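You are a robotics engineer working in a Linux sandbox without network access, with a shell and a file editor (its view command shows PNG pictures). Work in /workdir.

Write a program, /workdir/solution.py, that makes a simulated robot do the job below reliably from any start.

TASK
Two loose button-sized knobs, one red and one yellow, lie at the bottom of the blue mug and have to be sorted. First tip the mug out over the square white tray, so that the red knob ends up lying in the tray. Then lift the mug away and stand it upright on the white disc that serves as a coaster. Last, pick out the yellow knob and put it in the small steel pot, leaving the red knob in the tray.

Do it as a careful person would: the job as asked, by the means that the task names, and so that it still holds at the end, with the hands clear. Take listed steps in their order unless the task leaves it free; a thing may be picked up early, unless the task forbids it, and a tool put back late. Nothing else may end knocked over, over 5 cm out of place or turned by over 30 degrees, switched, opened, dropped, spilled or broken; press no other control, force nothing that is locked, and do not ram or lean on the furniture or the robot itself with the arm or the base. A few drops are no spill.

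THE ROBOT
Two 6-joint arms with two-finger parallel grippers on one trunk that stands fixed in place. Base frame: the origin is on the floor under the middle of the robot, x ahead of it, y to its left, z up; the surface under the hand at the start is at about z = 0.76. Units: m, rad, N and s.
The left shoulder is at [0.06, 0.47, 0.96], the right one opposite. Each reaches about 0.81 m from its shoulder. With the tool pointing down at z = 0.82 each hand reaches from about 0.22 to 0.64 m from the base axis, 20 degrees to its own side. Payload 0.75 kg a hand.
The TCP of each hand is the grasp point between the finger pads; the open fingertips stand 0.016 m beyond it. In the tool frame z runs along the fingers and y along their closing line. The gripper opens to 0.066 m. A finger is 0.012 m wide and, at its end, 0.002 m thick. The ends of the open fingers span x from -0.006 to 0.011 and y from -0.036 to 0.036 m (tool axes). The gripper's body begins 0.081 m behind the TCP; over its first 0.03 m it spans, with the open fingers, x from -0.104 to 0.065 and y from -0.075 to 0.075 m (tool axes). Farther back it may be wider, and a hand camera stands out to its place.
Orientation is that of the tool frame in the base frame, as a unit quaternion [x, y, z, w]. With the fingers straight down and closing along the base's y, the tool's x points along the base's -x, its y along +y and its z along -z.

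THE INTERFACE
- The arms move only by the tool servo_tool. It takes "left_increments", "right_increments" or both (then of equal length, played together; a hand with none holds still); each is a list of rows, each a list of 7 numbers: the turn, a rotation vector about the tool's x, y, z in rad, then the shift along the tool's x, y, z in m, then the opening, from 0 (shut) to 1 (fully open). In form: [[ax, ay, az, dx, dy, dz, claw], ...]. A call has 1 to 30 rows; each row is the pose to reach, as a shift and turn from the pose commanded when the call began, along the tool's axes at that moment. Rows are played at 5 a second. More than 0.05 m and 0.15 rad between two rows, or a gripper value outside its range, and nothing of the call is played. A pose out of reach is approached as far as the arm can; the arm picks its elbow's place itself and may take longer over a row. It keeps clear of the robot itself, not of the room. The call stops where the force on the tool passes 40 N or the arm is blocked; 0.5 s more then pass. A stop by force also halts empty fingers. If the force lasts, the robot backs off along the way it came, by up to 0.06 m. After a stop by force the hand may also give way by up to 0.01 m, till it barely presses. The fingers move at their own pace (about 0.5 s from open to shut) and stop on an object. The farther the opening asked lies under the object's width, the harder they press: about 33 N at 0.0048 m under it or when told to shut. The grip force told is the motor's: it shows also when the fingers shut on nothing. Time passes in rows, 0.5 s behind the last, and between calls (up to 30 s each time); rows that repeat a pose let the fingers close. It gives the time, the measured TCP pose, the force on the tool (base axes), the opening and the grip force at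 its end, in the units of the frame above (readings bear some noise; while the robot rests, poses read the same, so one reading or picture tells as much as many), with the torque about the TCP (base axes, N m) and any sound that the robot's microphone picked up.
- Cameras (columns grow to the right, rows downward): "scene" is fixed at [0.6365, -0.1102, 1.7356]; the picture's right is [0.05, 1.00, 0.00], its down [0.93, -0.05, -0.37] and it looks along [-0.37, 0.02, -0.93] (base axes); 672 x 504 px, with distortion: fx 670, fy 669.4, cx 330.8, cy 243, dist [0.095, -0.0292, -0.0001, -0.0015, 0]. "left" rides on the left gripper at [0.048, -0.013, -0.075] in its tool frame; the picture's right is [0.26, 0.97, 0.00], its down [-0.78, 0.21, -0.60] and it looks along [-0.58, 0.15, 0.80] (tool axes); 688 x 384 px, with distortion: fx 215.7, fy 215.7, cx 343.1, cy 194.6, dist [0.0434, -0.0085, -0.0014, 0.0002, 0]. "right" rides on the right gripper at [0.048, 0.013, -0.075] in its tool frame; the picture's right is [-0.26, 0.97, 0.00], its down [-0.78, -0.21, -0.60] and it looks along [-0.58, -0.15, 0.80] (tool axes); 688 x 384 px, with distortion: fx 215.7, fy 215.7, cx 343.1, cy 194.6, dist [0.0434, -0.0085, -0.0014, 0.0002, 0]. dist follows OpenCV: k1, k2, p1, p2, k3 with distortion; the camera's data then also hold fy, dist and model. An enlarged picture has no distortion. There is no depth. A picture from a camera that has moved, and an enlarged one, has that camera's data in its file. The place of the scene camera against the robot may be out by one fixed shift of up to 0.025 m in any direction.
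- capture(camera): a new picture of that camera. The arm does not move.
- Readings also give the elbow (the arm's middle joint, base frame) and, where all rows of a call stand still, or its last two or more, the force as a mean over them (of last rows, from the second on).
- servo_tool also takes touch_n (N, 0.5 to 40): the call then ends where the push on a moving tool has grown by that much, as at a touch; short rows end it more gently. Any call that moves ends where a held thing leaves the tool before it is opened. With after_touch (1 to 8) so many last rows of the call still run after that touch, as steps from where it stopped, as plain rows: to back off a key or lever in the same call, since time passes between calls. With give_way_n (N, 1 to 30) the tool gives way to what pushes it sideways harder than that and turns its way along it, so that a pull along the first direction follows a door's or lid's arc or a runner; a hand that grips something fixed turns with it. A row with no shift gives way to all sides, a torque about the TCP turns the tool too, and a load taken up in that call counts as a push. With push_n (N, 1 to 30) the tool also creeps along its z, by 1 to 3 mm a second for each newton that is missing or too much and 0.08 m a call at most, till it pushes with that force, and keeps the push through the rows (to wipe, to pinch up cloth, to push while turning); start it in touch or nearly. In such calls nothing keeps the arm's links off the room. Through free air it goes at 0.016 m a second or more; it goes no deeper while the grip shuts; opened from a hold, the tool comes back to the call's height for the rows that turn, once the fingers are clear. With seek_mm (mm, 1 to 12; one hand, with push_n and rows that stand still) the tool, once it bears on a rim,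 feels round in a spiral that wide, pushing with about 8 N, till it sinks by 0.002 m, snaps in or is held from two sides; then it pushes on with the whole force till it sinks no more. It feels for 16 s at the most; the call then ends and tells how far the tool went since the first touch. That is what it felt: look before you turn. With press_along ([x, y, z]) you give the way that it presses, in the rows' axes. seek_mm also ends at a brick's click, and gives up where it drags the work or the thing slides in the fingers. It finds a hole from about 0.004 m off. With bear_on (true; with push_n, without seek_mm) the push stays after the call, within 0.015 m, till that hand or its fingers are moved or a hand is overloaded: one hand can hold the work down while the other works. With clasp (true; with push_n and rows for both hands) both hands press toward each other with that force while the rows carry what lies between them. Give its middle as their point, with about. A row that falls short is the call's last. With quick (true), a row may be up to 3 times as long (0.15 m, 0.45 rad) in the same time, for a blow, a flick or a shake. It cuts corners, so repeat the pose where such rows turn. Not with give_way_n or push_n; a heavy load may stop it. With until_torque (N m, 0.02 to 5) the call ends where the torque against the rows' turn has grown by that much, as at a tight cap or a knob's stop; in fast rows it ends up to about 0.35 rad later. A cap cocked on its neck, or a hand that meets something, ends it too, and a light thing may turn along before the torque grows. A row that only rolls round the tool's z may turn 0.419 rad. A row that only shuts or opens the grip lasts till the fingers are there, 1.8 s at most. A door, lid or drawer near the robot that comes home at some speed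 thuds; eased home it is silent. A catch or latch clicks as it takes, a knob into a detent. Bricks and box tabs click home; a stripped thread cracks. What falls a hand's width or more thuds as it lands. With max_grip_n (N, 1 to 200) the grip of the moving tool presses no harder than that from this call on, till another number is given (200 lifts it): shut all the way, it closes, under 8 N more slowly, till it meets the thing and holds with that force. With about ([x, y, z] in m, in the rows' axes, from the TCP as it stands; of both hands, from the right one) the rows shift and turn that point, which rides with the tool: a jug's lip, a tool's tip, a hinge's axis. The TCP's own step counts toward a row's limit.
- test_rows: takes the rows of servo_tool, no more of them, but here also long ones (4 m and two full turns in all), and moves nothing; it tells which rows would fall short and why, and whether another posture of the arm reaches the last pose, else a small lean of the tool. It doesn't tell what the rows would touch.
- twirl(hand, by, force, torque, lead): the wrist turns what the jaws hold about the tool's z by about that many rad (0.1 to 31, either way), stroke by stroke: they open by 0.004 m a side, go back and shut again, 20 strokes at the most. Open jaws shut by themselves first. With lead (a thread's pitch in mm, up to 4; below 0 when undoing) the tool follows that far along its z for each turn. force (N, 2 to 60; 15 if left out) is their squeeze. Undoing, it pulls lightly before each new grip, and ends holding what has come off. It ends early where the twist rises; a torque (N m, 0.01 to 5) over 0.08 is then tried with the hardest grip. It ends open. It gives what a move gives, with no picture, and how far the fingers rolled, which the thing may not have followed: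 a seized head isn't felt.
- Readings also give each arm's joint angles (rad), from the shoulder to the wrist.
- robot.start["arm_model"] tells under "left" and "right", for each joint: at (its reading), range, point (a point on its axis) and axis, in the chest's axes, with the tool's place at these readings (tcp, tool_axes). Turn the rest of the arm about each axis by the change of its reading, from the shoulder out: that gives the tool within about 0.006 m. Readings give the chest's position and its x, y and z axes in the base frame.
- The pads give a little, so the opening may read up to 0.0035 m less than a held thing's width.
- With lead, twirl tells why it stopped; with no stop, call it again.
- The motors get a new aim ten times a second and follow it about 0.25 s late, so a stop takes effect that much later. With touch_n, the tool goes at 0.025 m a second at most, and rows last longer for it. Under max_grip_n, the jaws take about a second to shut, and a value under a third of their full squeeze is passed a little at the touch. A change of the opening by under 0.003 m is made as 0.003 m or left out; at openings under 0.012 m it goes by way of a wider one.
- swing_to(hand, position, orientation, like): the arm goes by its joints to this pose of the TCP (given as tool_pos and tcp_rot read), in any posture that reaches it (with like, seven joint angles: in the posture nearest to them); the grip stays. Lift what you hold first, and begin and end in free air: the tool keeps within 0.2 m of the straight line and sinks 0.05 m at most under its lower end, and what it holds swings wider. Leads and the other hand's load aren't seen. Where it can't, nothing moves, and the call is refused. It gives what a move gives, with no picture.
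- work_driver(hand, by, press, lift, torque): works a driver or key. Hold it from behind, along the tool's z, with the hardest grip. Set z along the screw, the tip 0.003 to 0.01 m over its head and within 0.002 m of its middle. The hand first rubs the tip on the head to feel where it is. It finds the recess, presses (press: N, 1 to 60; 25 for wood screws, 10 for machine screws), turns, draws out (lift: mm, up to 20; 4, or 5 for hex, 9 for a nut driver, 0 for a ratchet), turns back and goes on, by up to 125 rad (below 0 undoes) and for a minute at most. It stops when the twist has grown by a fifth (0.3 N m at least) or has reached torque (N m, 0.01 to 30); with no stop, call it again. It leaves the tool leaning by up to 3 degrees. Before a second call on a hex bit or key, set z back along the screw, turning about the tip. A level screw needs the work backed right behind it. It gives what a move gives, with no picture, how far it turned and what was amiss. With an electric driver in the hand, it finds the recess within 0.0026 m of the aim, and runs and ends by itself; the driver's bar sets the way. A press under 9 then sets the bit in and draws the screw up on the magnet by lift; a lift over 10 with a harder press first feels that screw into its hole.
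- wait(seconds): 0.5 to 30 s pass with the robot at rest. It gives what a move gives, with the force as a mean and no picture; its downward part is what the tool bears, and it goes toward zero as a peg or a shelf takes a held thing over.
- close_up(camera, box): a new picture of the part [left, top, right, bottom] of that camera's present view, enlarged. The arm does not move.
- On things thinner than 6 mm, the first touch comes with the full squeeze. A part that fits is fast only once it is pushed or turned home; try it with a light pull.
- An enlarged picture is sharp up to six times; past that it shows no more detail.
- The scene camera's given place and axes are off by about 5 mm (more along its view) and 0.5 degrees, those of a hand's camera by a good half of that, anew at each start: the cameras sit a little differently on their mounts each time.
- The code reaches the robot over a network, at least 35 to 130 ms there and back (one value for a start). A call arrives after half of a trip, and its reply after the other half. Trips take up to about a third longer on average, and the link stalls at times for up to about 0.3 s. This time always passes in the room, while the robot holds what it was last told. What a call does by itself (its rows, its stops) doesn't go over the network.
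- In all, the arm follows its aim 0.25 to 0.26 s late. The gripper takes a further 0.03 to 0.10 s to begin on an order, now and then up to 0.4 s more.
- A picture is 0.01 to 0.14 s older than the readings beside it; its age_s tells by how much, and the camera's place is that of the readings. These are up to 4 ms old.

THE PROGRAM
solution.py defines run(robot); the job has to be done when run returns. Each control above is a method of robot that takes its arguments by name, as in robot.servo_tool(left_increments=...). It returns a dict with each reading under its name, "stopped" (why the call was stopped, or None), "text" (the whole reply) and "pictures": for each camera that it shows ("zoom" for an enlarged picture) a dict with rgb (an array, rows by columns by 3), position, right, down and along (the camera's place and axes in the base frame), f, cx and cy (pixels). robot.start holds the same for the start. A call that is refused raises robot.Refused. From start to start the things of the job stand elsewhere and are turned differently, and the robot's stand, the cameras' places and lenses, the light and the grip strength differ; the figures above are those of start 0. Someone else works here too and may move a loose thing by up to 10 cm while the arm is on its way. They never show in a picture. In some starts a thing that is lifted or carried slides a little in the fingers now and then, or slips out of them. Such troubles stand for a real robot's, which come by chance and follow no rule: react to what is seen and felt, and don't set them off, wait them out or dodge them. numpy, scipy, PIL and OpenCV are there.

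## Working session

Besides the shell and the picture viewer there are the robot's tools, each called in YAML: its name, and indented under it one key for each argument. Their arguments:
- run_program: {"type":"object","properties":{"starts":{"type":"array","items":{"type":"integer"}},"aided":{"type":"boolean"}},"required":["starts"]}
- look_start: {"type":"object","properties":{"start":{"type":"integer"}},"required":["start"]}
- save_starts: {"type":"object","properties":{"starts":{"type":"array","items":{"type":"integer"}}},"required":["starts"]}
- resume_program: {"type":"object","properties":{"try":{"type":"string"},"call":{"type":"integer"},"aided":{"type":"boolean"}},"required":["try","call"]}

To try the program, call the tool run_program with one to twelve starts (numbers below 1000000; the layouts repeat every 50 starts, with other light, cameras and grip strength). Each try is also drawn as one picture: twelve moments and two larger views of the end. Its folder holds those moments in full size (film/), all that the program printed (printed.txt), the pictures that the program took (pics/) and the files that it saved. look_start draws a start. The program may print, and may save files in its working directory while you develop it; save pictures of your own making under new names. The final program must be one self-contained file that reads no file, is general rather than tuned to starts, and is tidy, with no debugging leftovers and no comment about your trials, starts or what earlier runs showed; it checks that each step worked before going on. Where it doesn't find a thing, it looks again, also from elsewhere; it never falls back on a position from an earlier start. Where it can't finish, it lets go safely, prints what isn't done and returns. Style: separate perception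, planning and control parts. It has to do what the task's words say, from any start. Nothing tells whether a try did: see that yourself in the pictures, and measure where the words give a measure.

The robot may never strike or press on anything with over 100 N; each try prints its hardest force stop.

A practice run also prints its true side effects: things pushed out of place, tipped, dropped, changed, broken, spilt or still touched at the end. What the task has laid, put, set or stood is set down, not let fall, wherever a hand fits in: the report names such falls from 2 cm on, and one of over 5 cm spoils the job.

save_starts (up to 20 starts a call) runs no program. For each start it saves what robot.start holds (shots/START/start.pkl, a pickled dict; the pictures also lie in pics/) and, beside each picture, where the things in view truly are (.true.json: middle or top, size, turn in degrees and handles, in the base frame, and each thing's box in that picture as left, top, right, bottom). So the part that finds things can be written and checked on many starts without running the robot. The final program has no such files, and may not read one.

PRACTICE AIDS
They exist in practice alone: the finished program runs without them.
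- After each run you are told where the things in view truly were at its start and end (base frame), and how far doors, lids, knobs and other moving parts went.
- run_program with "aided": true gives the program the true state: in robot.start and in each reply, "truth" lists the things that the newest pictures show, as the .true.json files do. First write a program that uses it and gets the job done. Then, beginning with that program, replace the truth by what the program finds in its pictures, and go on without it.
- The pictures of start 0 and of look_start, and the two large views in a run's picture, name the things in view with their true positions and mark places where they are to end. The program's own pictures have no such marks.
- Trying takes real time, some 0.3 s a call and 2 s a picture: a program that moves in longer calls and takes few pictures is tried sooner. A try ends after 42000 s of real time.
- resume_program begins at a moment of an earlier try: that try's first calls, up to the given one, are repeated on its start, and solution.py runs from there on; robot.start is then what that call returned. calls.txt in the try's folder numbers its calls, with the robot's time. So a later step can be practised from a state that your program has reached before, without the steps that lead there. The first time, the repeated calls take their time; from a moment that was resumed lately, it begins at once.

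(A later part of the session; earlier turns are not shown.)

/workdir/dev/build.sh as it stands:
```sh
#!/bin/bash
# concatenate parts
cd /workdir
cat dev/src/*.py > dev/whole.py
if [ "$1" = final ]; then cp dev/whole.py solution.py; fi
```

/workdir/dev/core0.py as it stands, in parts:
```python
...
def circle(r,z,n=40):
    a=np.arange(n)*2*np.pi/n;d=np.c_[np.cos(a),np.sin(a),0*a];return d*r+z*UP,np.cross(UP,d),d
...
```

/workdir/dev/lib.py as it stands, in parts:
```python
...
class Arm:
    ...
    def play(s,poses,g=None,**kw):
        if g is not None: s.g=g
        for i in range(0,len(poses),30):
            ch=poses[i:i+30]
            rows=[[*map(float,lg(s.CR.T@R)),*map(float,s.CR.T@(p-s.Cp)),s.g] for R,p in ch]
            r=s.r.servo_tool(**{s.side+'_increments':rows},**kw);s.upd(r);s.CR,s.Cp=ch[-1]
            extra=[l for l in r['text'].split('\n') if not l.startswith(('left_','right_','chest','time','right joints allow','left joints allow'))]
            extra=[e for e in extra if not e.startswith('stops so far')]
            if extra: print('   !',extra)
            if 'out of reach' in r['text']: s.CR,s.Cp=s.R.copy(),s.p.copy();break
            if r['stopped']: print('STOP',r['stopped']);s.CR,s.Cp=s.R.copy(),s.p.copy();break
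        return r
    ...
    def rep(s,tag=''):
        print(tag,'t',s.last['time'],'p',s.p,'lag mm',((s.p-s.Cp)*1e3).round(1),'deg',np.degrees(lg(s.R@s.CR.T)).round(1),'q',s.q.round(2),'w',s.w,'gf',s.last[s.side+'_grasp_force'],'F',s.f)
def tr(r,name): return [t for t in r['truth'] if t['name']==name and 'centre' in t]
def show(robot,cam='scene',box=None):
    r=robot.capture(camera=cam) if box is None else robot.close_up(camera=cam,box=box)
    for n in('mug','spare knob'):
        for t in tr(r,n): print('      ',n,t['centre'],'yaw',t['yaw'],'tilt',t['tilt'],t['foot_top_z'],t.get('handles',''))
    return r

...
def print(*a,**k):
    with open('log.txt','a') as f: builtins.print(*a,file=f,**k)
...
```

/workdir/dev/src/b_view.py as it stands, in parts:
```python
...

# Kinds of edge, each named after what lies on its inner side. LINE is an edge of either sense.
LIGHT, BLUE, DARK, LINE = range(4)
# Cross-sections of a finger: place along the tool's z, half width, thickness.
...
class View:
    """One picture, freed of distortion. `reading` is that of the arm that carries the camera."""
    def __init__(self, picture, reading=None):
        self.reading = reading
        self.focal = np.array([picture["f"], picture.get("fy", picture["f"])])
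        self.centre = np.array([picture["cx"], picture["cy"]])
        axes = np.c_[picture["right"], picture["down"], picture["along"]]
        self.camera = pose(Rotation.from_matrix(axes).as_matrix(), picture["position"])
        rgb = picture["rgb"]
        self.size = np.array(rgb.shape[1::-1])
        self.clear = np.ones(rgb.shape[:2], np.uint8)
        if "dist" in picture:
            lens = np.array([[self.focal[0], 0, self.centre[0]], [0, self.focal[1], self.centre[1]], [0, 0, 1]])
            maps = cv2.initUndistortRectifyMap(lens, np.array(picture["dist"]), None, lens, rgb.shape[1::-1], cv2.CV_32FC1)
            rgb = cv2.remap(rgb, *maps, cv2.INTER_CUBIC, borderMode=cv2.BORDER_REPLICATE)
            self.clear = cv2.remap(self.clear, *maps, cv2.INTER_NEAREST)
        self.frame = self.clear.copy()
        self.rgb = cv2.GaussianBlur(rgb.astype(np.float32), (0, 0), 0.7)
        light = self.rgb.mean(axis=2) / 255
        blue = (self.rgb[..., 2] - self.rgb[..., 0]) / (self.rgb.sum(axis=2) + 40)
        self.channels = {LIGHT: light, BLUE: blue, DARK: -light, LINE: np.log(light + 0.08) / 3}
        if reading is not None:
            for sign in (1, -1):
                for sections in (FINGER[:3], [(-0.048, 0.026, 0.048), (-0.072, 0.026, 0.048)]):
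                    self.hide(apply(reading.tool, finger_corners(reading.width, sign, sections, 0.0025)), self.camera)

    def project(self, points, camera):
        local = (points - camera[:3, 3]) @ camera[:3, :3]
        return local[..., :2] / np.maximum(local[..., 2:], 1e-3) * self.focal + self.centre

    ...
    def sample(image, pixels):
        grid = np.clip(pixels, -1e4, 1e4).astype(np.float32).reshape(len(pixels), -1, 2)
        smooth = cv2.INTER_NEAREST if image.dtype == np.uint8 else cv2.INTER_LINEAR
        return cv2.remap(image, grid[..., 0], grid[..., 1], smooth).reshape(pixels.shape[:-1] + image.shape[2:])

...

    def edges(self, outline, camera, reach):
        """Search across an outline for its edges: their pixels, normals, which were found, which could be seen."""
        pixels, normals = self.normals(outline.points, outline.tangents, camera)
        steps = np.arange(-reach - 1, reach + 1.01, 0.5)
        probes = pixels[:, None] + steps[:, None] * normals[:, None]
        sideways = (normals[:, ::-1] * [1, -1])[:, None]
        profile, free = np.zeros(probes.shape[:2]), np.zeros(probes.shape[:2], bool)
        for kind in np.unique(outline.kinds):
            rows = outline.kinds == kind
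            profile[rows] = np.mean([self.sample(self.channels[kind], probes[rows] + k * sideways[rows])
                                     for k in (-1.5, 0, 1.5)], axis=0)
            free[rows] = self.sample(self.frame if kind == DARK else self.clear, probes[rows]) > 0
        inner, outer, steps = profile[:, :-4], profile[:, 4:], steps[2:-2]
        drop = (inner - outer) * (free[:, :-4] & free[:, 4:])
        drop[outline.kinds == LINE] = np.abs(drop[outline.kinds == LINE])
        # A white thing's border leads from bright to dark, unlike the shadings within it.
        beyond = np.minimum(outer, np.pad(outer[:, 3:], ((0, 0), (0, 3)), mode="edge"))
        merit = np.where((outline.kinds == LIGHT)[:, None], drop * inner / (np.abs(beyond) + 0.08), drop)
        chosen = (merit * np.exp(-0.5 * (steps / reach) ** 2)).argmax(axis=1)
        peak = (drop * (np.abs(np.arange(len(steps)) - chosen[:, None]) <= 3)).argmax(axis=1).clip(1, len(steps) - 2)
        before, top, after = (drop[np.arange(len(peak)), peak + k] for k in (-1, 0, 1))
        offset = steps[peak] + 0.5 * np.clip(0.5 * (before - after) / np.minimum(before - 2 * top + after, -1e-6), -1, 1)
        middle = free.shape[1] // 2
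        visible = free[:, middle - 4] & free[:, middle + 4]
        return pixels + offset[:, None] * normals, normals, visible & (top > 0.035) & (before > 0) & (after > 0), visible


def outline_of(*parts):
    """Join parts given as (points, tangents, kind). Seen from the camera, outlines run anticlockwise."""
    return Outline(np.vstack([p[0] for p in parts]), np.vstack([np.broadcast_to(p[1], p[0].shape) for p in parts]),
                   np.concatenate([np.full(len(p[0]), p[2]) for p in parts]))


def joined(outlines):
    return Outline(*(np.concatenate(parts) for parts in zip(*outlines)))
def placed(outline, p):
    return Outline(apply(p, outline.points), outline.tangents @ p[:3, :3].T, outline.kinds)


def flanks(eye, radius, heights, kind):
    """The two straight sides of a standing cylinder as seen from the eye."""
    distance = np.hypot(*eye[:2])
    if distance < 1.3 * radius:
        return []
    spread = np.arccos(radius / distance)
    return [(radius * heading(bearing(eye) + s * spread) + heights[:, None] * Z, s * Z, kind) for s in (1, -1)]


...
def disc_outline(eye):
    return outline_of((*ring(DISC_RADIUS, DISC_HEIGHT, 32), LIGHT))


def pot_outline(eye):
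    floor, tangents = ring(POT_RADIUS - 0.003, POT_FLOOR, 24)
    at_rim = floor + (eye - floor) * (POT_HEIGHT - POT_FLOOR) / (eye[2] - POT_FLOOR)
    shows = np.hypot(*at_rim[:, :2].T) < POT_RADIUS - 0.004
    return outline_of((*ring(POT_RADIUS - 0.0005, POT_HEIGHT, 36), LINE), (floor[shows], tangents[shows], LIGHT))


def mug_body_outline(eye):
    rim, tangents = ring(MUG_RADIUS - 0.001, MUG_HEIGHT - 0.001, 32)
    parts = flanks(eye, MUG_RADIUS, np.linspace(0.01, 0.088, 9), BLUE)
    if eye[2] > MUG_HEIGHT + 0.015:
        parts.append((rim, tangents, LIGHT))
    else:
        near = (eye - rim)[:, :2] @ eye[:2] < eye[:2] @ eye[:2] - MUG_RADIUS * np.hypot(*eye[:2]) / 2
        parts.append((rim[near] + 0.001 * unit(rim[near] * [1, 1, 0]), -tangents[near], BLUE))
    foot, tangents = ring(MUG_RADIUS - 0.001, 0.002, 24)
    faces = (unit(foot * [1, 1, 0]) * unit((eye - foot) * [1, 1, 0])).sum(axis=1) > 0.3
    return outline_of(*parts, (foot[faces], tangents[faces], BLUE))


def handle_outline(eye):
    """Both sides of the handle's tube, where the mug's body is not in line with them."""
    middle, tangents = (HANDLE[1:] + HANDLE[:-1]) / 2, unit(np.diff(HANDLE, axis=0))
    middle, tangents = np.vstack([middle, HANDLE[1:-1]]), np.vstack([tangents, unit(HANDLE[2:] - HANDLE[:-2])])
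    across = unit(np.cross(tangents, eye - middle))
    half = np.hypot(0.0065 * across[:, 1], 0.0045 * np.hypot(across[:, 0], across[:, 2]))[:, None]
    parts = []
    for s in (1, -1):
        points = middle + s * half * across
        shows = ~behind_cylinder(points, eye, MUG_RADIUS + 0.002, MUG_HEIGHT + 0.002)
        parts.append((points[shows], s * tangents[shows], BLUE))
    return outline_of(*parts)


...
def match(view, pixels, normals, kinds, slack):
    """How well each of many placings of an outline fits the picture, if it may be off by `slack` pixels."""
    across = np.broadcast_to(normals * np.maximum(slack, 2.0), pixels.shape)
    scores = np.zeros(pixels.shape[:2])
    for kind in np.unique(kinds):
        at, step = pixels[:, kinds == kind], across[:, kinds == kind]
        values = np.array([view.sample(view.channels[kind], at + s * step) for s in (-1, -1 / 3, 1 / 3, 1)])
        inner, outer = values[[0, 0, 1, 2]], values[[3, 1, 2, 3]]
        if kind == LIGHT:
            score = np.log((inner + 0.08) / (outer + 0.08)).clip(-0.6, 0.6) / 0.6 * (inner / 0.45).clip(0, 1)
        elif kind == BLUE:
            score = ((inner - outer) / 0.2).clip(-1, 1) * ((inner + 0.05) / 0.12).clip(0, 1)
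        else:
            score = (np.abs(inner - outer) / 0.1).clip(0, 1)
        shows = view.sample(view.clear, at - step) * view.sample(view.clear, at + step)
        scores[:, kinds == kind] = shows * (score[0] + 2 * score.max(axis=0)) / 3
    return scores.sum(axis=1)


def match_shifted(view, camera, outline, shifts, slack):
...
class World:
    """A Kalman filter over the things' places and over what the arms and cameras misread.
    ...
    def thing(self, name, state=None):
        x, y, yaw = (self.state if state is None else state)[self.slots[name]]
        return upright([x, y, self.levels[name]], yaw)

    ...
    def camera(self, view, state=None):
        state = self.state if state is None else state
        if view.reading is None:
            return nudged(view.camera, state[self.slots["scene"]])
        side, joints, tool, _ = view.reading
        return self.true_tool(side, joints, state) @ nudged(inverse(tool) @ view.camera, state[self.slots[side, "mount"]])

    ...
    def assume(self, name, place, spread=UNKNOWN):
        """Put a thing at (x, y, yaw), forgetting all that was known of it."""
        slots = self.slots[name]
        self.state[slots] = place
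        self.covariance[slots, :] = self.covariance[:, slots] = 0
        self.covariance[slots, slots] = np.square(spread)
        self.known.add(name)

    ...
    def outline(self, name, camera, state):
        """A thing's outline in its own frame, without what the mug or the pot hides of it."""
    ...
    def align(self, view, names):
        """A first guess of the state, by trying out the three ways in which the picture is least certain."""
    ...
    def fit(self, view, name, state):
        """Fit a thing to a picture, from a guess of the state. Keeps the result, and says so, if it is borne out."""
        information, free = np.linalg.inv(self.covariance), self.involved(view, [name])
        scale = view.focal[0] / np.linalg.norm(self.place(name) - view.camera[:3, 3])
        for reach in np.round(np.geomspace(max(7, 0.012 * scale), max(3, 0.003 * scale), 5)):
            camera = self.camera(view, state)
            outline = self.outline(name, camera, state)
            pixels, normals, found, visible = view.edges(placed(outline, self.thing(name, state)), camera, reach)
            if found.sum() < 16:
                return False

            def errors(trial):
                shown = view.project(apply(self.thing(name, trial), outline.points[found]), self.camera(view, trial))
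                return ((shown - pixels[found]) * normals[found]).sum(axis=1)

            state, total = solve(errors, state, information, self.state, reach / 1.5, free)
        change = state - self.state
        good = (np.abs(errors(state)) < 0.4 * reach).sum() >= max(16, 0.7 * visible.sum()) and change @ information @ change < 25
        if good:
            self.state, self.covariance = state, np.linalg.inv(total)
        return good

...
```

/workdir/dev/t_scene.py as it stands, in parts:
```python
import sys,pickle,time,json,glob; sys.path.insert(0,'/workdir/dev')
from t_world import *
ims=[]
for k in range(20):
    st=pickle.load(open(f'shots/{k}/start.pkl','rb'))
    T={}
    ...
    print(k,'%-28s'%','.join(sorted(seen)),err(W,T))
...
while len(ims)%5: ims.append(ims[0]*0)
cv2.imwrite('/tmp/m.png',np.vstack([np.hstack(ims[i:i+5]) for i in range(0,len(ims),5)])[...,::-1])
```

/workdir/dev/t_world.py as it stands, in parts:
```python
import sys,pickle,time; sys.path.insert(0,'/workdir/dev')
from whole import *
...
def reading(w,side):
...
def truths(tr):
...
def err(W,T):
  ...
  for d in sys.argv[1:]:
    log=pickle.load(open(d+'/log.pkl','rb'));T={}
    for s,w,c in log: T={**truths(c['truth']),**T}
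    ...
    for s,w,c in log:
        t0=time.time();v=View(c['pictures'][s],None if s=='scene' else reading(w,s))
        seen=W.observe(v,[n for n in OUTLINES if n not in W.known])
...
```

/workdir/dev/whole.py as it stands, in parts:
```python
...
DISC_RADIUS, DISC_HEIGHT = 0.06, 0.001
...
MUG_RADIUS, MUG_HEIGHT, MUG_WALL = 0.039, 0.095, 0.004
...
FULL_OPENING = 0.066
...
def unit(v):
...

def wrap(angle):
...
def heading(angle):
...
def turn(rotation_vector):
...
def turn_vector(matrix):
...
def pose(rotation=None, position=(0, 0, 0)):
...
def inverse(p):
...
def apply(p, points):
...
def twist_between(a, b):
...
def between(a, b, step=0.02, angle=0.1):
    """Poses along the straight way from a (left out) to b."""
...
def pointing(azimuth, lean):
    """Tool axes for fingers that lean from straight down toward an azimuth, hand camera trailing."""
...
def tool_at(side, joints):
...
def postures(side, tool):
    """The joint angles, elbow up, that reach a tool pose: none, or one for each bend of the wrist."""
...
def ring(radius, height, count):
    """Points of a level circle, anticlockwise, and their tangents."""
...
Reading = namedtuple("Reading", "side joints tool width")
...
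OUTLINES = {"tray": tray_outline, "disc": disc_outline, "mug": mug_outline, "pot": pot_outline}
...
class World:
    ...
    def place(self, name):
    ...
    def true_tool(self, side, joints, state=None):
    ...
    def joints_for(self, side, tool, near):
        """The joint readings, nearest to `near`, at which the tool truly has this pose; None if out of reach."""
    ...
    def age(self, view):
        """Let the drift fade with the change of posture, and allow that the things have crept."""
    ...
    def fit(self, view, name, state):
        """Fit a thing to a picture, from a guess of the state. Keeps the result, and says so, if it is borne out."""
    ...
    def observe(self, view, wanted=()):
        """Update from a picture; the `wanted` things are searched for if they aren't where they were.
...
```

```bash
cd /workdir && cat > dev/t_bias.py <<'EOF'
# edge residuals per outline part with the things at their true places
import sys,pickle,time; sys.path.insert(0,'/workdir/dev')
from t_world import *
from collections import defaultdict
res=defaultdict(list);crops=[]
def label(n,pt,k):
    if n=='tray': return 'tray'
    if n=='disc': return 'disc'
    if n=='pot': return 'pot rim' if pt[2]>0.05 else 'pot floor'
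    r=np.hypot(*pt[:2])
    return 'handle' if r>0.0405 else 'mug rim%d'%k if pt[2]>0.09 else 'mug foot' if pt[2]<0.005 else 'mug flank'
for d in sys.argv[1:]:
    log=pickle.load(open(d+'/log.pkl','rb'));T={}
    for s,w,c in log: T={**truths(c['truth']),**T}
    W=World();W.handle_known=True
    for n in T: W.assume(n,T[n],[0.0005,0.0005,0.005])
    for i,(s,w,c) in enumerate(log):
        v=View(c['pictures'][s],None if s=='scene' else reading(w,s))
        for n in T: W.assume(n,T[n],[0.0005,0.0005,0.005])
        W.age(v)
        for n in T: W.assume(n,T[n],[0.0005,0.0005,0.005])
        seen=set()
        for _ in range(2):
          for n in OUTLINES:
            if n in T and n not in seen and W.fit(v,n,W.align(v,[n] if seen else W.known)): seen.add(n)
        if len(seen)<2: continue
        cam=W.camera(v)
        for n in T:
            o=W.outline(n,cam,W.state);po=placed(o,W.thing(n))
            if not len(o.points): continue
            px,nr,f,vis=v.edges(po,cam,4);e=((px-v.project(po.points,cam))*nr).sum(1)
            dist=(po.points-cam[:3,3])@cam[:3,2]
            for j in range(len(e)):
                if vis[j]:
                    near=unit(o.points[j,:2])@unit(apply(inverse(W.thing(n)),cam[:3,3])[:2])
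                    res[('scene' if s=='scene' else 'hand',label(n,o.points[j],o.kinds[j]),'near' if near>0.3 else 'far' if near<-0.3 else 'side')].append((f[j],e[j],dist[j]/v.focal[0]*1e3))
            if n not in seen and vis.sum()>20:
                ctr=v.project(po.points,cam).mean(0);h=max(25,np.ptp(v.project(po.points,cam),axis=0).max()*0.7);k=150/h
                im=cv2.warpAffine(v.rgb,np.array([[k,0,150-k*ctr[0]],[0,k,150-k*ctr[1]]]),(300,300),flags=cv2.INTER_CUBIC);im=np.ascontiguousarray((255*(im.clip(0,255)/255)**0.7).astype(np.uint8))
                for p,q,ff,vv in zip(v.project(po.points,cam),px,f,vis):
                    if vv:
                        cv2.circle(im,tuple(int(a) for a in (p-ctr)*k+150),1,(0,255,0) if ff else (255,0,0),-1)
                        if ff: cv2.line(im,tuple(int(a) for a in (p-ctr)*k+150),tuple(int(a) for a in (q-ctr)*k+150),(255,255,0))
                cv2.putText(im,'%s %d %s'%(d[-7:],i,n),(2,14),0,0.5,(0,255,255));crops.append(im)
for k in sorted(res):
    a=np.array(res[k],float);g=a[a[:,0]>0]
    if len(g)>3: print(k,len(a),'found %.2f'%a[:,0].mean(),'median px %.2f mm %.2f  mad px %.2f  within1.2 %.2f'%(np.median(g[:,1]),np.median(g[:,1]*g[:,2]),1.48*np.median(np.abs(g[:,1]-np.median(g[:,1]))),(np.abs(g[:,1])<1.2).sum()/len(a)))
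print(len(crops));crops=crops[:30]
while len(crops)%6: crops.append(crops[0]*0)
cv2.imwrite('/tmp/m.png',np.vstack([np.hstack(crops[i:i+6]) for i in range(0,len(crops),6)])[...,::-1])
EOF
python3 dev/t_bias.py runs/007_start{0,2,3,5,7,13} runs/005_start{1,8}
```

```text
('hand', 'disc', 'far') 562 found 1.00 median px -0.49 mm -1.00  mad px 0.33  within1.2 0.96
('hand', 'disc', 'near') 587 found 1.00 median px -0.79 mm -1.42  mad px 0.29  within1.2 0.84
('hand', 'disc', 'side') 259 found 1.00 median px -0.81 mm -1.59  mad px 0.37  within1.2 0.83
('hand', 'handle', 'far') 211 found 0.83 median px 0.45 mm 0.83  mad px 0.80  within1.2 0.62
('hand', 'handle', 'near') 117 found 0.82 median px 0.50 mm 0.79  mad px 0.75  within1.2 0.66
('hand', 'handle', 'side') 100 found 0.95 median px 0.43 mm 0.69  mad px 1.30  within1.2 0.51
('hand', 'mug flank', 'near') 12 found 1.00 median px -0.57 mm -0.68  mad px 0.85  within1.2 0.67
('hand', 'mug flank', 'side') 509 found 0.97 median px -0.82 mm -1.58  mad px 1.00  within1.2 0.52
('hand', 'mug foot', 'near') 273 found 0.98 median px -0.74 mm -1.46  mad px 0.54  within1.2 0.72
('hand', 'mug rim0', 'far') 333 found 0.96 median px 0.58 mm 1.08  mad px 0.35  within1.2 0.85
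('hand', 'mug rim0', 'near') 367 found 1.00 median px 0.72 mm 1.21  mad px 0.39  within1.2 0.90
('hand', 'mug rim0', 'side') 161 found 0.98 median px 0.54 mm 1.03  mad px 0.36  within1.2 0.89
('hand', 'pot floor', 'far') 154 found 0.97 median px -0.47 mm -0.85  mad px 0.74  within1.2 0.66
('hand', 'pot floor', 'side') 28 found 1.00 median px 0.11 mm 0.17  mad px 0.27  within1.2 0.96
('hand', 'pot rim', 'far') 603 found 0.94 median px 0.42 mm 0.60  mad px 1.03  within1.2 0.68
('hand', 'pot rim', 'near') 616 found 0.99 median px 0.01 mm 0.02  mad px 1.04  within1.2 0.72
('hand', 'pot rim', 'side') 288 found 0.97 median px 0.17 mm 0.21  mad px 0.73  within1.2 0.76
('hand', 'tray', 'far') 1140 found 0.98 median px -0.02 mm -0.03  mad px 0.19  within1.2 0.97
('hand', 'tray', 'near') 1433 found 0.99 median px 0.07 mm 0.09  mad px 0.19  within1.2 0.99
('hand', 'tray', 'side') 613 found 1.00 median px 0.05 mm 0.08  mad px 0.22  within1.2 0.99
('scene', 'disc', 'far') 102 found 1.00 median px -0.50 mm -0.92  mad px 0.36  within1.2 0.99
('scene', 'disc', 'near') 102 found 1.00 median px -0.38 mm -0.66  mad px 0.55  within1.2 0.98
('scene', 'disc', 'side') 52 found 1.00 median px -0.61 mm -1.19  mad px 0.76  within1.2 0.92
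('scene', 'handle', 'far') 28 found 0.21 median px 0.51 mm 0.94  mad px 0.37  within1.2 0.21
('scene', 'handle', 'near') 97 found 0.94 median px 0.95 mm 1.64  mad px 0.91  within1.2 0.60
('scene', 'handle', 'side') 58 found 0.72 median px 0.44 mm 0.68  mad px 0.61  within1.2 0.57
('scene', 'mug flank', 'side') 144 found 0.87 median px 0.65 mm 1.16  mad px 1.23  within1.2 0.46
('scene', 'mug foot', 'near') 72 found 0.90 median px -0.54 mm -1.01  mad px 0.44  within1.2 0.71
('scene', 'mug rim0', 'far') 103 found 0.98 median px 0.32 mm 0.53  mad px 0.28  within1.2 0.90
('scene', 'mug rim0', 'near') 103 found 0.98 median px 0.95 mm 1.47  mad px 0.34  within1.2 0.76
('scene', 'mug rim0', 'side') 50 found 0.94 median px 0.53 mm 0.76  mad px 0.17  within1.2 0.88
('scene', 'pot floor', 'far') 78 found 0.99 median px -0.14 mm -0.27  mad px 0.33  within1.2 0.99
('scene', 'pot rim', 'far') 114 found 0.96 median px 0.66 mm 1.03  mad px 0.69  within1.2 0.77
('scene', 'pot rim', 'near') 114 found 1.00 median px 0.29 mm 0.52  mad px 0.41  within1.2 0.88
('scene', 'pot rim', 'side') 60 found 0.98 median px 0.44 mm 0.72  mad px 1.30  within1.2 0.55
('scene', 'tray', 'far') 234 found 0.99 median px 0.06 mm 0.10  mad px 0.17  within1.2 0.99
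('scene', 'tray', 'near') 234 found 1.00 median px 0.12 mm 0.20  mad px 0.10  within1.2 1.00
('scene', 'tray', 'side') 108 found 0.98 median px 0.11 mm 0.21  mad px 0.09  within1.2 0.96
22
```

View /tmp/m.png

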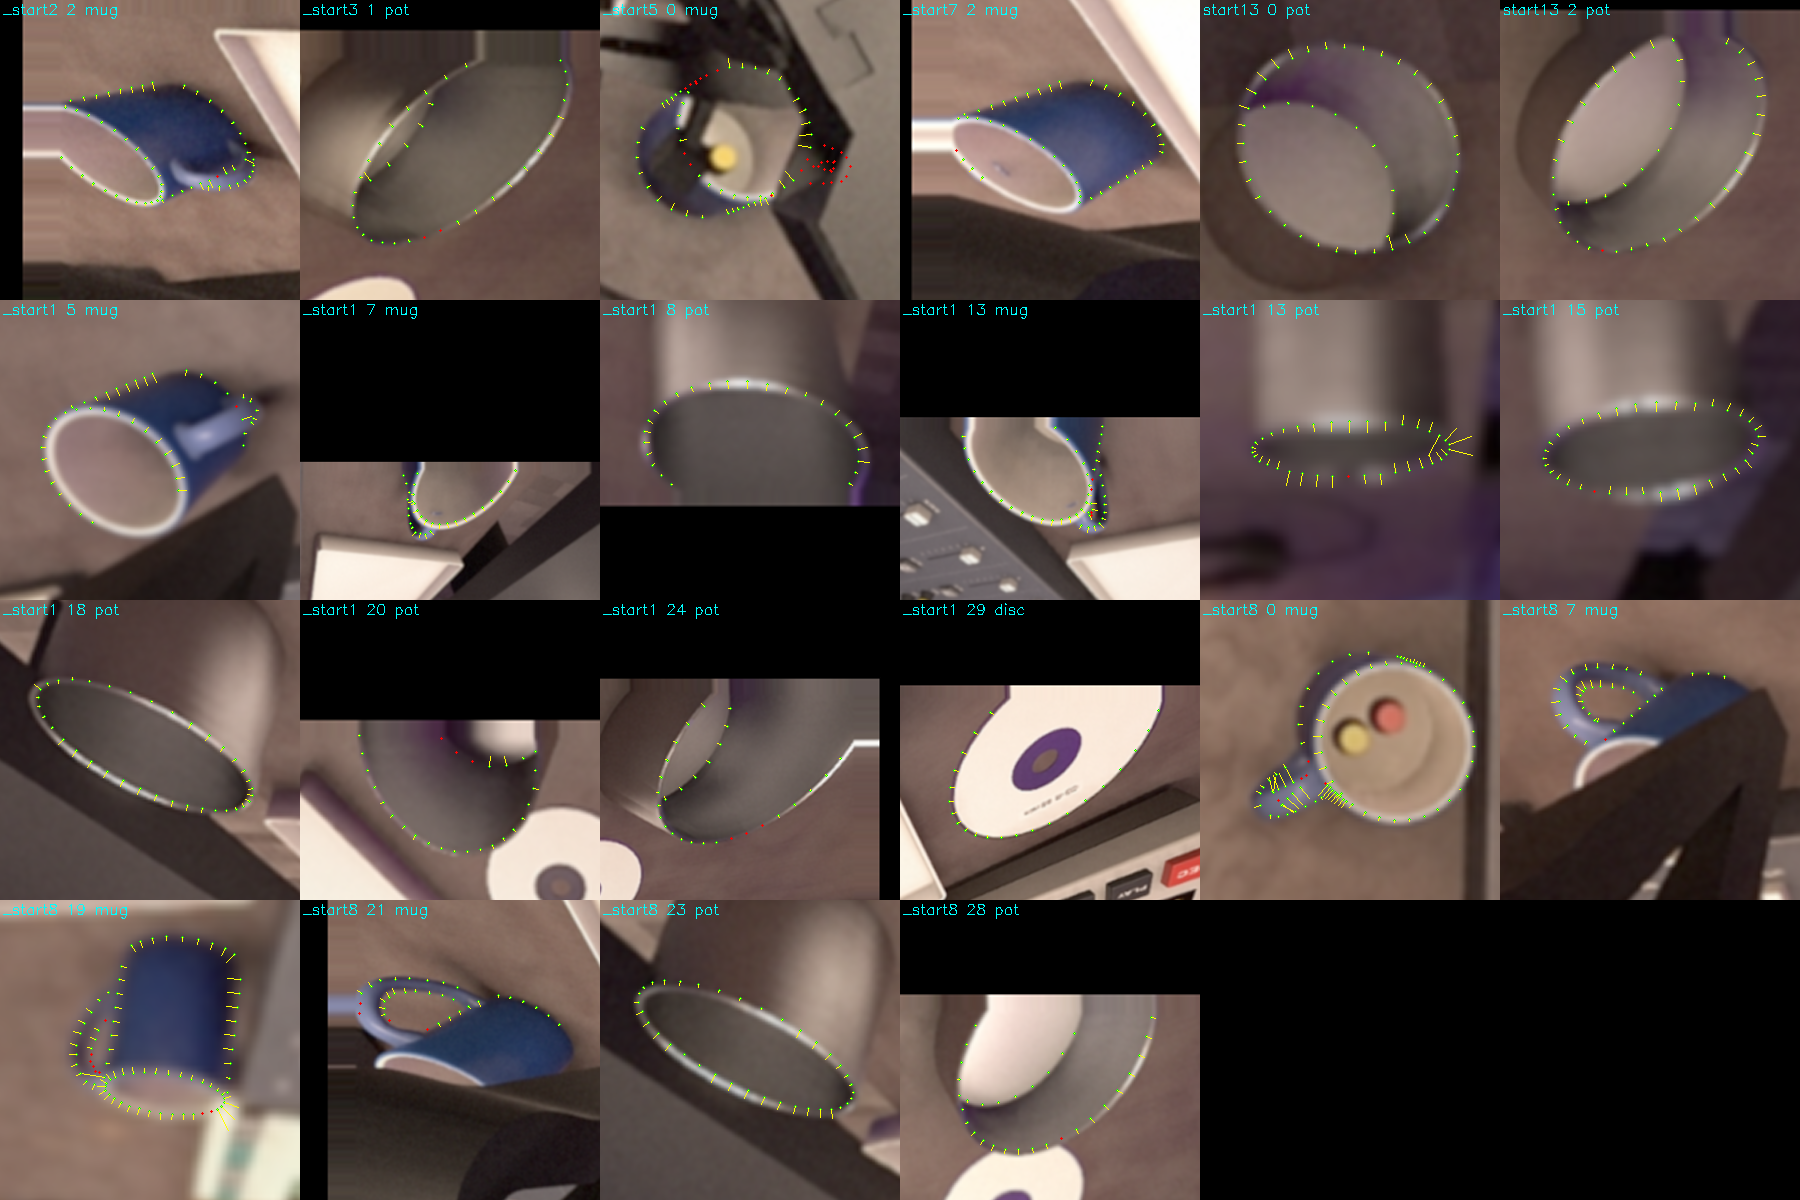

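```bash
cd /workdir && python3 - <<'EOF'
s=open('dev/src/b_view.py').read()
s=s.replace('''# Kinds of edge, each named after what lies on its inner side. LINE is an edge of either sense.
LIGHT, BLUE, DARK, LINE = range(4)''','''# Kinds of edge: three named after what lies on the inner side, a thin bright rim, and a
# glinting rim, which shows as a bright line in places and as a step of either sense in others.
LIGHT, BLUE, DARK, RIM, GLINT = range(5)''')
s=s.replace('''        blue = (self.rgb[..., 2] - self.rgb[..., 0]) / (self.rgb.sum(axis=2) + 40)
        self.channels = {LIGHT: light, BLUE: blue, DARK: -light, LINE: np.log(light + 0.08) / 3}''','''        around = cv2.blur(light, (41, 41)) + 0.15
        blue = (self.rgb[..., 2] - self.rgb[..., 0]) / 255 / np.sqrt(around) / 2
        self.channels = {LIGHT: light, BLUE: blue, DARK: -light, RIM: light, GLINT: light / np.sqrt(around)}''')
a=s.index('    def edges(');b=s.index('def outline_of(')
s=s[:a]+'''    def edges(self, outline, camera, reach):
        """Search across an outline for its edges: their pixels, normals, which were found, which could be seen."""
        pixels, normals = self.normals(outline.points, outline.tangents, camera)
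        span = int(np.clip(0.006 * self.focal[0] / np.linalg.norm(outline.points.mean(axis=0) - camera[:3, 3]), 4, 12))
        steps = np.arange(-2 * reach - span, 2 * reach + span + 1) / 2
        probes = pixels[:, None] + steps[:, None] * normals[:, None]
        sideways = (normals[:, ::-1] * [1, -1])[:, None]
        profile, free = np.zeros(probes.shape[:2]), np.zeros(probes.shape[:2], bool)
        for kind in np.unique(outline.kinds):
            rows = outline.kinds == kind
            profile[rows] = np.mean([self.sample(self.channels[kind], probes[rows] + k * sideways[rows])
                                     for k in (-1.5, 0, 1.5)], axis=0)
            free[rows] = self.sample(self.frame if kind == DARK else self.clear, probes[rows]) > 0

        def moved(table, by):
            return table[:, span + by:len(steps) - span + by]

        kinds, step = outline.kinds[:, None], moved(profile, -2) - moved(profile, 2)
        ridge = (moved(profile, -1) + moved(profile, 1) - moved(profile, -span) - moved(profile, span)) / 2
        ridge -= 0.3 * np.abs(moved(profile, -span) - moved(profile, span))
        strength = np.select([kinds == RIM, kinds == GLINT], [ridge, np.maximum(2 * ridge, np.abs(step))], step)
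        strength *= moved(free, -span) & moved(free, span)
        # A white thing's border leads from bright to dark, unlike the shadings within it.
        contrast = moved(profile, -2) / (np.abs(np.minimum(moved(profile, 2), moved(profile, 4))) + 0.08)
        offsets = steps[span:-span]
        chosen = (strength * np.where(kinds == LIGHT, contrast, 1) * np.exp(-0.5 * (offsets / reach) ** 2)).argmax(axis=1)
        peak = (strength * (np.abs(np.arange(len(offsets)) - chosen[:, None]) <= 3)).argmax(axis=1).clip(1, len(offsets) - 2)
        before, top, after = (strength[np.arange(len(peak)), peak + k] for k in (-1, 0, 1))
        offset = offsets[peak] + 0.5 * np.clip(0.5 * (before - after) / np.minimum(before - 2 * top + after, -1e-6), -1, 1)
        visible = free[:, len(steps) // 2 - span - 2] & free[:, len(steps) // 2 + span + 2]
        return pixels + offset[:, None] * normals, normals, visible & (top > 0.025) & (before > 0) & (after > 0), visible


'''+s[b:]
s=s.replace("POT_HEIGHT, 36), LINE)","POT_HEIGHT, 36), GLINT)")
s=s.replace("ring(DISC_RADIUS, DISC_HEIGHT, 32)","ring(DISC_RADIUS - 0.0013, DISC_HEIGHT, 32)")
a=s.index('def mug_body_outline(');b=s.index('def handle_outline(')
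s=s[:a]+'''def mug_body_outline(eye):
    parts = flanks(eye, MUG_RADIUS, np.linspace(0.01, 0.085, 8), BLUE)
    parts.append((*ring(MUG_RADIUS - MUG_WALL / 2, MUG_HEIGHT - 0.001, 36), RIM))
    foot, tangents = ring(MUG_RADIUS - 0.001, 0.002, 24)
    faces = (unit(foot * [1, 1, 0]) * unit((eye - foot) * [1, 1, 0])).sum(axis=1) > 0.3
    return outline_of(*parts, (foot[faces], tangents[faces], BLUE))


'''+s[b:]
s=s.replace("    if distance < 1.3 * radius:\n        return []","    if distance < radius + 0.2 * abs(eye[2]) or distance < 1.3 * radius:\n        return []")
a=s.index("        inner, outer = values[[0, 0, 1, 2]]");b=s.index("    return scores.sum(axis=1)")
s=s[:a]+'''        inner, outer = values[[0, 0, 1, 2]], values[[3, 1, 2, 3]]
        if kind == LIGHT:
            score = np.log((inner + 0.08) / (outer + 0.08)).clip(-0.6, 0.6) / 0.6 * (inner / 0.45).clip(0, 1)
        elif kind == BLUE:
            score = ((inner - outer) / 0.12).clip(-1, 1) * ((inner + 0.03) / 0.07).clip(0, 1)
        elif kind == RIM:
            score = ((values[1:3].max(axis=0) - values[[0, 3]].mean(axis=0)) / 0.12).clip(-1, 1)[None]
        else:
            score = (np.abs(inner - outer) / 0.12).clip(0, 1)
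        shows = view.sample(view.clear, at - step) * view.sample(view.clear, at + step)
        scores[:, kinds == kind] = shows * (score[0] + 2 * score.max(axis=0)) / 3
'''+s[b:]
s=s.replace("(np.abs(errors(state)) < 0.4 * reach).sum() >= max(16, 0.7 * visible.sum())","(np.abs(errors(state)) < 0.45 * reach).sum() >= max(16, 0.7 * visible.sum())")
s=s.replace("            outline = self.outline(name, camera, state)\n            pixels, normals, found","            outline = self.outline(name, camera, state)\n            if len(outline.points) < 16:\n                return False\n            pixels, normals, found")
open('dev/src/b_view.py','w').write(s)
EOF
dev/build.sh; python3 dev/t_bias.py runs/007_start{0,2,3,5,7,13} runs/005_start{1,8} | grep -v tray;python3 dev/t_scene.py
```

```text
('hand', 'disc', 'far') 655 found 1.00 median px -0.14 mm -0.27  mad px 0.16  within1.2 0.99
('hand', 'disc', 'near') 695 found 0.99 median px -0.25 mm -0.41  mad px 0.21  within1.2 0.96
('hand', 'disc', 'side') 305 found 1.00 median px -0.29 mm -0.53  mad px 0.22  within1.2 1.00
('hand', 'handle', 'far') 221 found 0.87 median px 0.57 mm 1.05  mad px 0.74  within1.2 0.68
('hand', 'handle', 'near') 137 found 0.85 median px 0.55 mm 0.92  mad px 0.90  within1.2 0.64
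('hand', 'handle', 'side') 175 found 0.89 median px 0.52 mm 0.71  mad px 0.91  within1.2 0.70
('hand', 'mug flank', 'near') 15 found 1.00 median px -0.10 mm -0.08  mad px 0.68  within1.2 0.87
('hand', 'mug flank', 'side') 512 found 0.95 median px -0.36 mm -0.71  mad px 0.65  within1.2 0.76
('hand', 'mug foot', 'near') 324 found 0.97 median px -0.29 mm -0.55  mad px 0.32  within1.2 0.90
('hand', 'mug rim3', 'far') 436 found 0.98 median px -0.15 mm -0.25  mad px 0.28  within1.2 0.96
('hand', 'mug rim3', 'near') 478 found 0.93 median px -0.12 mm -0.16  mad px 0.33  within1.2 0.85
('hand', 'mug rim3', 'side') 213 found 0.97 median px -0.10 mm -0.15  mad px 0.34  within1.2 0.94
('hand', 'pot floor', 'far') 179 found 0.97 median px -0.65 mm -1.12  mad px 0.73  within1.2 0.61
('hand', 'pot floor', 'side') 31 found 1.00 median px 0.07 mm 0.11  mad px 0.33  within1.2 0.94
('hand', 'pot rim', 'far') 649 found 0.99 median px 0.25 mm 0.35  mad px 0.60  within1.2 0.88
('hand', 'pot rim', 'near') 698 found 1.00 median px 0.01 mm 0.01  mad px 0.56  within1.2 0.88
('hand', 'pot rim', 'side') 323 found 1.00 median px 0.07 mm 0.11  mad px 0.71  within1.2 0.85
('scene', 'disc', 'far') 104 found 1.00 median px 0.02 mm 0.03  mad px 0.27  within1.2 1.00
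('scene', 'disc', 'near') 104 found 1.00 median px 0.35 mm 0.61  mad px 0.54  within1.2 0.99
('scene', 'disc', 'side') 48 found 1.00 median px -0.08 mm -0.17  mad px 0.32  within1.2 1.00
('scene', 'handle', 'far') 30 found 0.27 median px 0.42 mm 0.77  mad px 0.40  within1.2 0.20
('scene', 'handle', 'near') 95 found 0.94 median px 0.74 mm 1.18  mad px 0.63  within1.2 0.67
('scene', 'handle', 'side') 56 found 0.80 median px 0.52 mm 0.95  mad px 0.64  within1.2 0.71
('scene', 'mug flank', 'side') 96 found 0.79 median px 0.51 mm 0.86  mad px 1.65  within1.2 0.47
('scene', 'mug foot', 'near') 72 found 0.89 median px -0.17 mm -0.29  mad px 0.19  within1.2 0.89
('scene', 'mug rim3', 'far') 118 found 0.87 median px -0.24 mm -0.37  mad px 0.18  within1.2 0.87
('scene', 'mug rim3', 'near') 118 found 0.96 median px -0.05 mm -0.08  mad px 0.19  within1.2 0.96
('scene', 'mug rim3', 'side') 52 found 0.90 median px -0.20 mm -0.34  mad px 0.21  within1.2 0.90
('scene', 'pot floor', 'far') 77 found 1.00 median px -0.31 mm -0.61  mad px 0.32  within1.2 1.00
('scene', 'pot floor', 'side') 5 found 1.00 median px 0.16 mm 0.27  mad px 0.14  within1.2 1.00
('scene', 'pot rim', 'far') 116 found 1.00 median px 0.35 mm 0.62  mad px 0.60  within1.2 0.90
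('scene', 'pot rim', 'near') 116 found 1.00 median px 0.02 mm 0.04  mad px 0.25  within1.2 0.93
('scene', 'pot rim', 'side') 56 found 1.00 median px 0.05 mm 0.07  mad px 0.75  within1.2 0.75
5
0 disc,handle,mug,pot,tray      tray  -3.6  -2.1  -0.4° disc  -2.4  -2.9 pot  -3.1  -1.6 mug  -3.9  -1.9  -0.3°
1 handle,mug,pot,tray           tray  10.1   2.4  -0.4° pot  11.5   2.3 mug   8.2   3.3   0.2°
2 disc,handle,mug,pot,tray      tray  -0.9 -11.5  -0.4° disc   1.4 -11.1 pot   1.6 -11.8 mug  -2.9 -10.1  -0.6°
3 disc,handle,mug,pot,tray      tray  15.4   7.8  -0.2° disc  17.2   6.3 pot  16.5   7.7 mug  12.0   8.5  -0.8°
4 disc,handle,mug,pot,tray      tray   0.8 -19.8  -0.4° disc   1.1 -22.3 pot 107.9 151.0 mug   2.2 -23.0   3.2°
5 disc,handle,mug,pot,tray      tray   8.1  -1.6   0.1° disc   9.3  -2.6 pot  10.0  -2.5 mug   7.6  -2.0  -0.1°
6 disc,handle,mug,pot,tray      tray  -2.6  11.2  -0.4° disc  -1.2  10.6 pot  -0.6  11.3 mug  -3.0  11.9  -0.6°
7 disc,handle,mug,pot,tray      tray   3.0 -12.9  -0.2° disc   3.3 -14.5 pot   3.4 -14.4 mug   2.4 -12.8  -0.3°
8 disc,tray                     tray  16.4 -10.4  -0.2° disc  18.4 -11.5
9 disc,handle,mug,pot,tray      tray  -2.2  29.6  -0.3° disc  -0.3  28.2 pot  -0.6  29.4 mug  -4.3  28.9  -0.7°
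10 handle,mug,tray               tray  -8.0  21.1   0.1° mug  -8.1  21.6  -0.0°
11 disc,handle,mug,pot,tray      tray -22.9  -3.7   0.1° disc -24.2  -5.1 pot -23.8  -5.1 mug -20.0  -1.9   0.1°
12 disc,handle,mug,tray          tray   0.8 -16.2   0.4° disc  -0.3 -16.0 mug  -0.9 -13.9   0.1°
13 disc,mug,pot,tray             tray  -3.2   6.4   0.3° disc  -4.1   5.9 pot  -5.2   5.6 mug  -3.2   6.7 -166.7°
14 disc,handle,mug,tray          tray -14.6  -8.2   0.4° disc -15.8  -8.5 mug -12.7  -7.1  -0.2°
15 disc,handle,mug,tray          tray -15.2   9.4  -0.0° disc -12.7   7.3 mug -16.4   9.2  -0.6°
16 disc,handle,mug,pot,tray      tray  -5.2  -3.5   0.1° disc  -6.2  -3.7 pot  -6.2  -4.4 mug  -4.5  -3.8   0.5°
17 disc,handle,mug,pot,tray      tray  -2.7  19.2   0.7° disc  -3.9  18.5 pot  -4.3  18.8 mug  -2.3  21.2   0.5°
18 disc,handle,mug,pot,tray      tray -12.0  -7.5   0.5° disc -13.6  -7.4 pot -13.5  -8.3 mug  -9.1  -7.2  -0.4°
19 disc,mug,pot,tray             tray -11.3 -13.5  -0.2° disc -10.7 -15.9 pot -10.0 -15.6 mug -10.8 -10.3  87.9°
```

```bash
cd /workdir
cat > dev/src/d_control.py <<'EOF'
# ======================================================================================
# Control: the hands and the cameras
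# ======================================================================================

def reading_of(reply, side):
    tool = pose(Rotation.from_quat(reply[side + "_tcp_rot"]).as_matrix(), reply[side + "_tool_pos"])
    return Reading(side, np.delete(reply[side + "_joint angles"], 2), tool, reply[side + "_width"])


class Hand:
    """One arm. Its methods take true poses; `trim` is what the soft joints must be told on top."""

    def __init__(self, robot, world, side):
        self.robot, self.world, self.side = robot, world, side
        self.reading = reading_of(robot.start, side)
        self.aim = self.reading.tool
        self.trim = np.zeros(6)
        self.opening = 1.0

    @property
    def tool(self):
        return self.world.true_tool(self.side, self.reading.joints)

    def play(self, aims, **options):
        """Send poses, as the arm reads them, to the robot. Tells whether it went all the way."""
        for first in range(0, len(aims), 30):
            steps = [inverse(self.aim) @ aim for aim in aims[first:first + 30]]
            rows = [[*turn_vector(step[:3, :3]).tolist(), *step[:3, 3].tolist(), self.opening] for step in steps]
            reply = self.robot.servo_tool(**{self.side + "_increments": rows}, **options)
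            self.reading, self.aim, self.reply = reading_of(reply, self.side), self.aim @ steps[-1], reply
            if reply["stopped"] or "out of reach" in reply["text"]:
                self.aim, self.trim = self.reading.tool, np.zeros(6)
                return False
        return True

    def follow(self, path, step=0.02, angle=0.1, **options):
        """Move along straight lines through true poses."""
        joints, aims = self.reading.joints, [self.aim]
        for goal in path:
            joints = self.world.joints_for(self.side, goal, joints)
            if joints is None:
                return False
            aims += between(aims[-1], tool_at(self.side, joints + self.trim), step, angle)
        return self.play(aims[1:] + aims[-1:], **options)

    def lag(self, goal):
        return self.world.joints_for(self.side, goal, self.reading.joints) - self.reading.joints

    def settle(self, goal, within=0.0015, tries=4):
        """Make up for sag and friction till the tool is at the goal."""
        for _ in range(tries):
            error = twist_between(self.tool, goal)
            if np.linalg.norm(error[3:]) < within and np.linalg.norm(error[:3]) < 15 * within:
                break
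            self.trim = (self.trim + self.lag(goal)).clip(-0.12, 0.12)
            if not self.follow([goal]):
                return False
        return True

    def swing(self, joints):
        """Go by the joints to these readings."""
        aim = tool_at(self.side, joints)
        reply = self.robot.swing_to(hand=self.side, position=aim[:3, 3].tolist(), like=np.insert(joints, 2, 0).tolist(),
                                    orientation=Rotation.from_matrix(aim[:3, :3]).as_quat().tolist())
        self.reading, self.trim = reading_of(reply, self.side), np.zeros(6)
        self.aim = self.reading.tool if reply["stopped"] else aim
        return not reply["stopped"]

    def grip(self, width, **options):
        self.opening = float(np.clip(width / FULL_OPENING, 0, 1))
        return self.play([self.aim] * 3, **options)


EOF
dev/build.sh
cat > dev/exp.py <<'EOF'
import sys,pickle,builtins; sys.path.insert(0,'/workdir/dev')
from whole import *
from t_world import truths,err
np.set_printoptions(precision=4,suppress=True,linewidth=200)
def print(*a,**k):
    with open('log.txt','a') as f: builtins.print(*a,file=f,**k)
def rep(h,goal,tag=''):
    e=twist_between(goal,h.tool)
    extra=[l for l in h.reply['text'].split('\n') if not l.startswith(('left_','right_','chest','time','right joints allow','left joints allow','stops so far'))]
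    print(tag,'err mm',(e[3:]*1e3).round(1),'deg',np.degrees(e[:3]).round(1),'trim',np.degrees(h.trim).round(1),'q',h.reading.joints.round(2),'w',h.reading.width,'gf',h.reply[h.side+'_grasp_force'],'F',h.reply[h.side+'_force'],h.reply['stopped'] or '',extra or '')
def tr(r,name): return [t for t in r['truth'] if t['name']==name and 'centre' in t]
def show(robot,cam='scene',box=None):
    r=robot.capture(camera=cam) if box is None else robot.close_up(camera=cam,box=box)
    for n in('mug','spare knob'):
        for t in tr(r,n): print('      ',n,t['centre'],'yaw',t['yaw'],'tilt',t['tilt'],t['foot_top_z'])
    return r
def go(h,p):
    qs=postures(h.side,p);h.swing(qs[0])
def look(robot,W,h,wanted=()):
    r=robot.capture(camera=h.side if h else 'scene');v=View(r['pictures'][h.side if h else 'scene'],h.reading if h else None)
    seen=W.observe(v,wanted);print('look',h and h.side,sorted(seen),err(W,truths(r['truth'])) if 'truth' in r else '');return v,r
def rim_grip(mug,azimuth,lean,flip,depth):
    """pinch wall at azimuth; tool leans about the radial axis"""
    out=heading(azimuth);y=out*(1 if flip else -1)
    R=turn(y*lean)@np.c_[np.cross(y,-Z),y,-Z]
    return pose(R,mug+out*(MUG_RADIUS-0.002)+Z*(MUG_HEIGHT-depth))
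EOF
cat > solution.py <<'EOF'
import sys; sys.path.insert(0,'/workdir/dev')
from exp import *
def run(robot):
    W=World();R=Hand(robot,W,'right');L=Hand(robot,W,'left')
    T=truths(robot.start['truth'])
    for h,m in((R,-1),(L,1)): go(h,pose(pointing(-0.26*m,0.0),[0.3,0.27*m,1.12]))
    r=robot.capture(camera='scene');T.update(truths(r['truth']));print(T)
    W.handle_known=True
    def anchor():
        for n in T: W.assume(n,T[n],[0.0005,0.0005,0.005])
    anchor()
    look(robot,W,R)
    mug=W.place('mug')
    for az,lean,off in((0.3,0.2,[-0.04,0.08,0.28]),(1.3,0.4,[-0.03,-0.05,0.24]),(0.6,0.0,[-0.05,-0.03,0.2])):
        go(R,pose(pointing(az,lean),mug+off));anchor();look(robot,W,R)
    print(W.state[W.slots['right','joints']])
    best=None
    for lean in (-0.8,0.8):
      for az in np.arange(24)*np.pi/12:
        if abs(wrap(az-T['mug'][2]))<1.3: continue
        for flip in(0,1):
            g=rim_grip(mug,az,lean,flip,0.016)
            e=g.copy();e[:3,:3]=turn(-g[:3,1]*np.sign(lean)*2.15)@g[:3,:3];e[:3,3]=np.r_[T['tray'][:2]+[-0.02,-0.04],0.83]
            q=postures('right',g);q2=postures('right',e)
            if q: print(lean,np.degrees(az).round(),flip,q[0].round(2),q2[0].round(2) if q2 else None)
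    pickle.dump((W,T),open('state.pkl','wb'))
EOF
```

```text
(no output)
```

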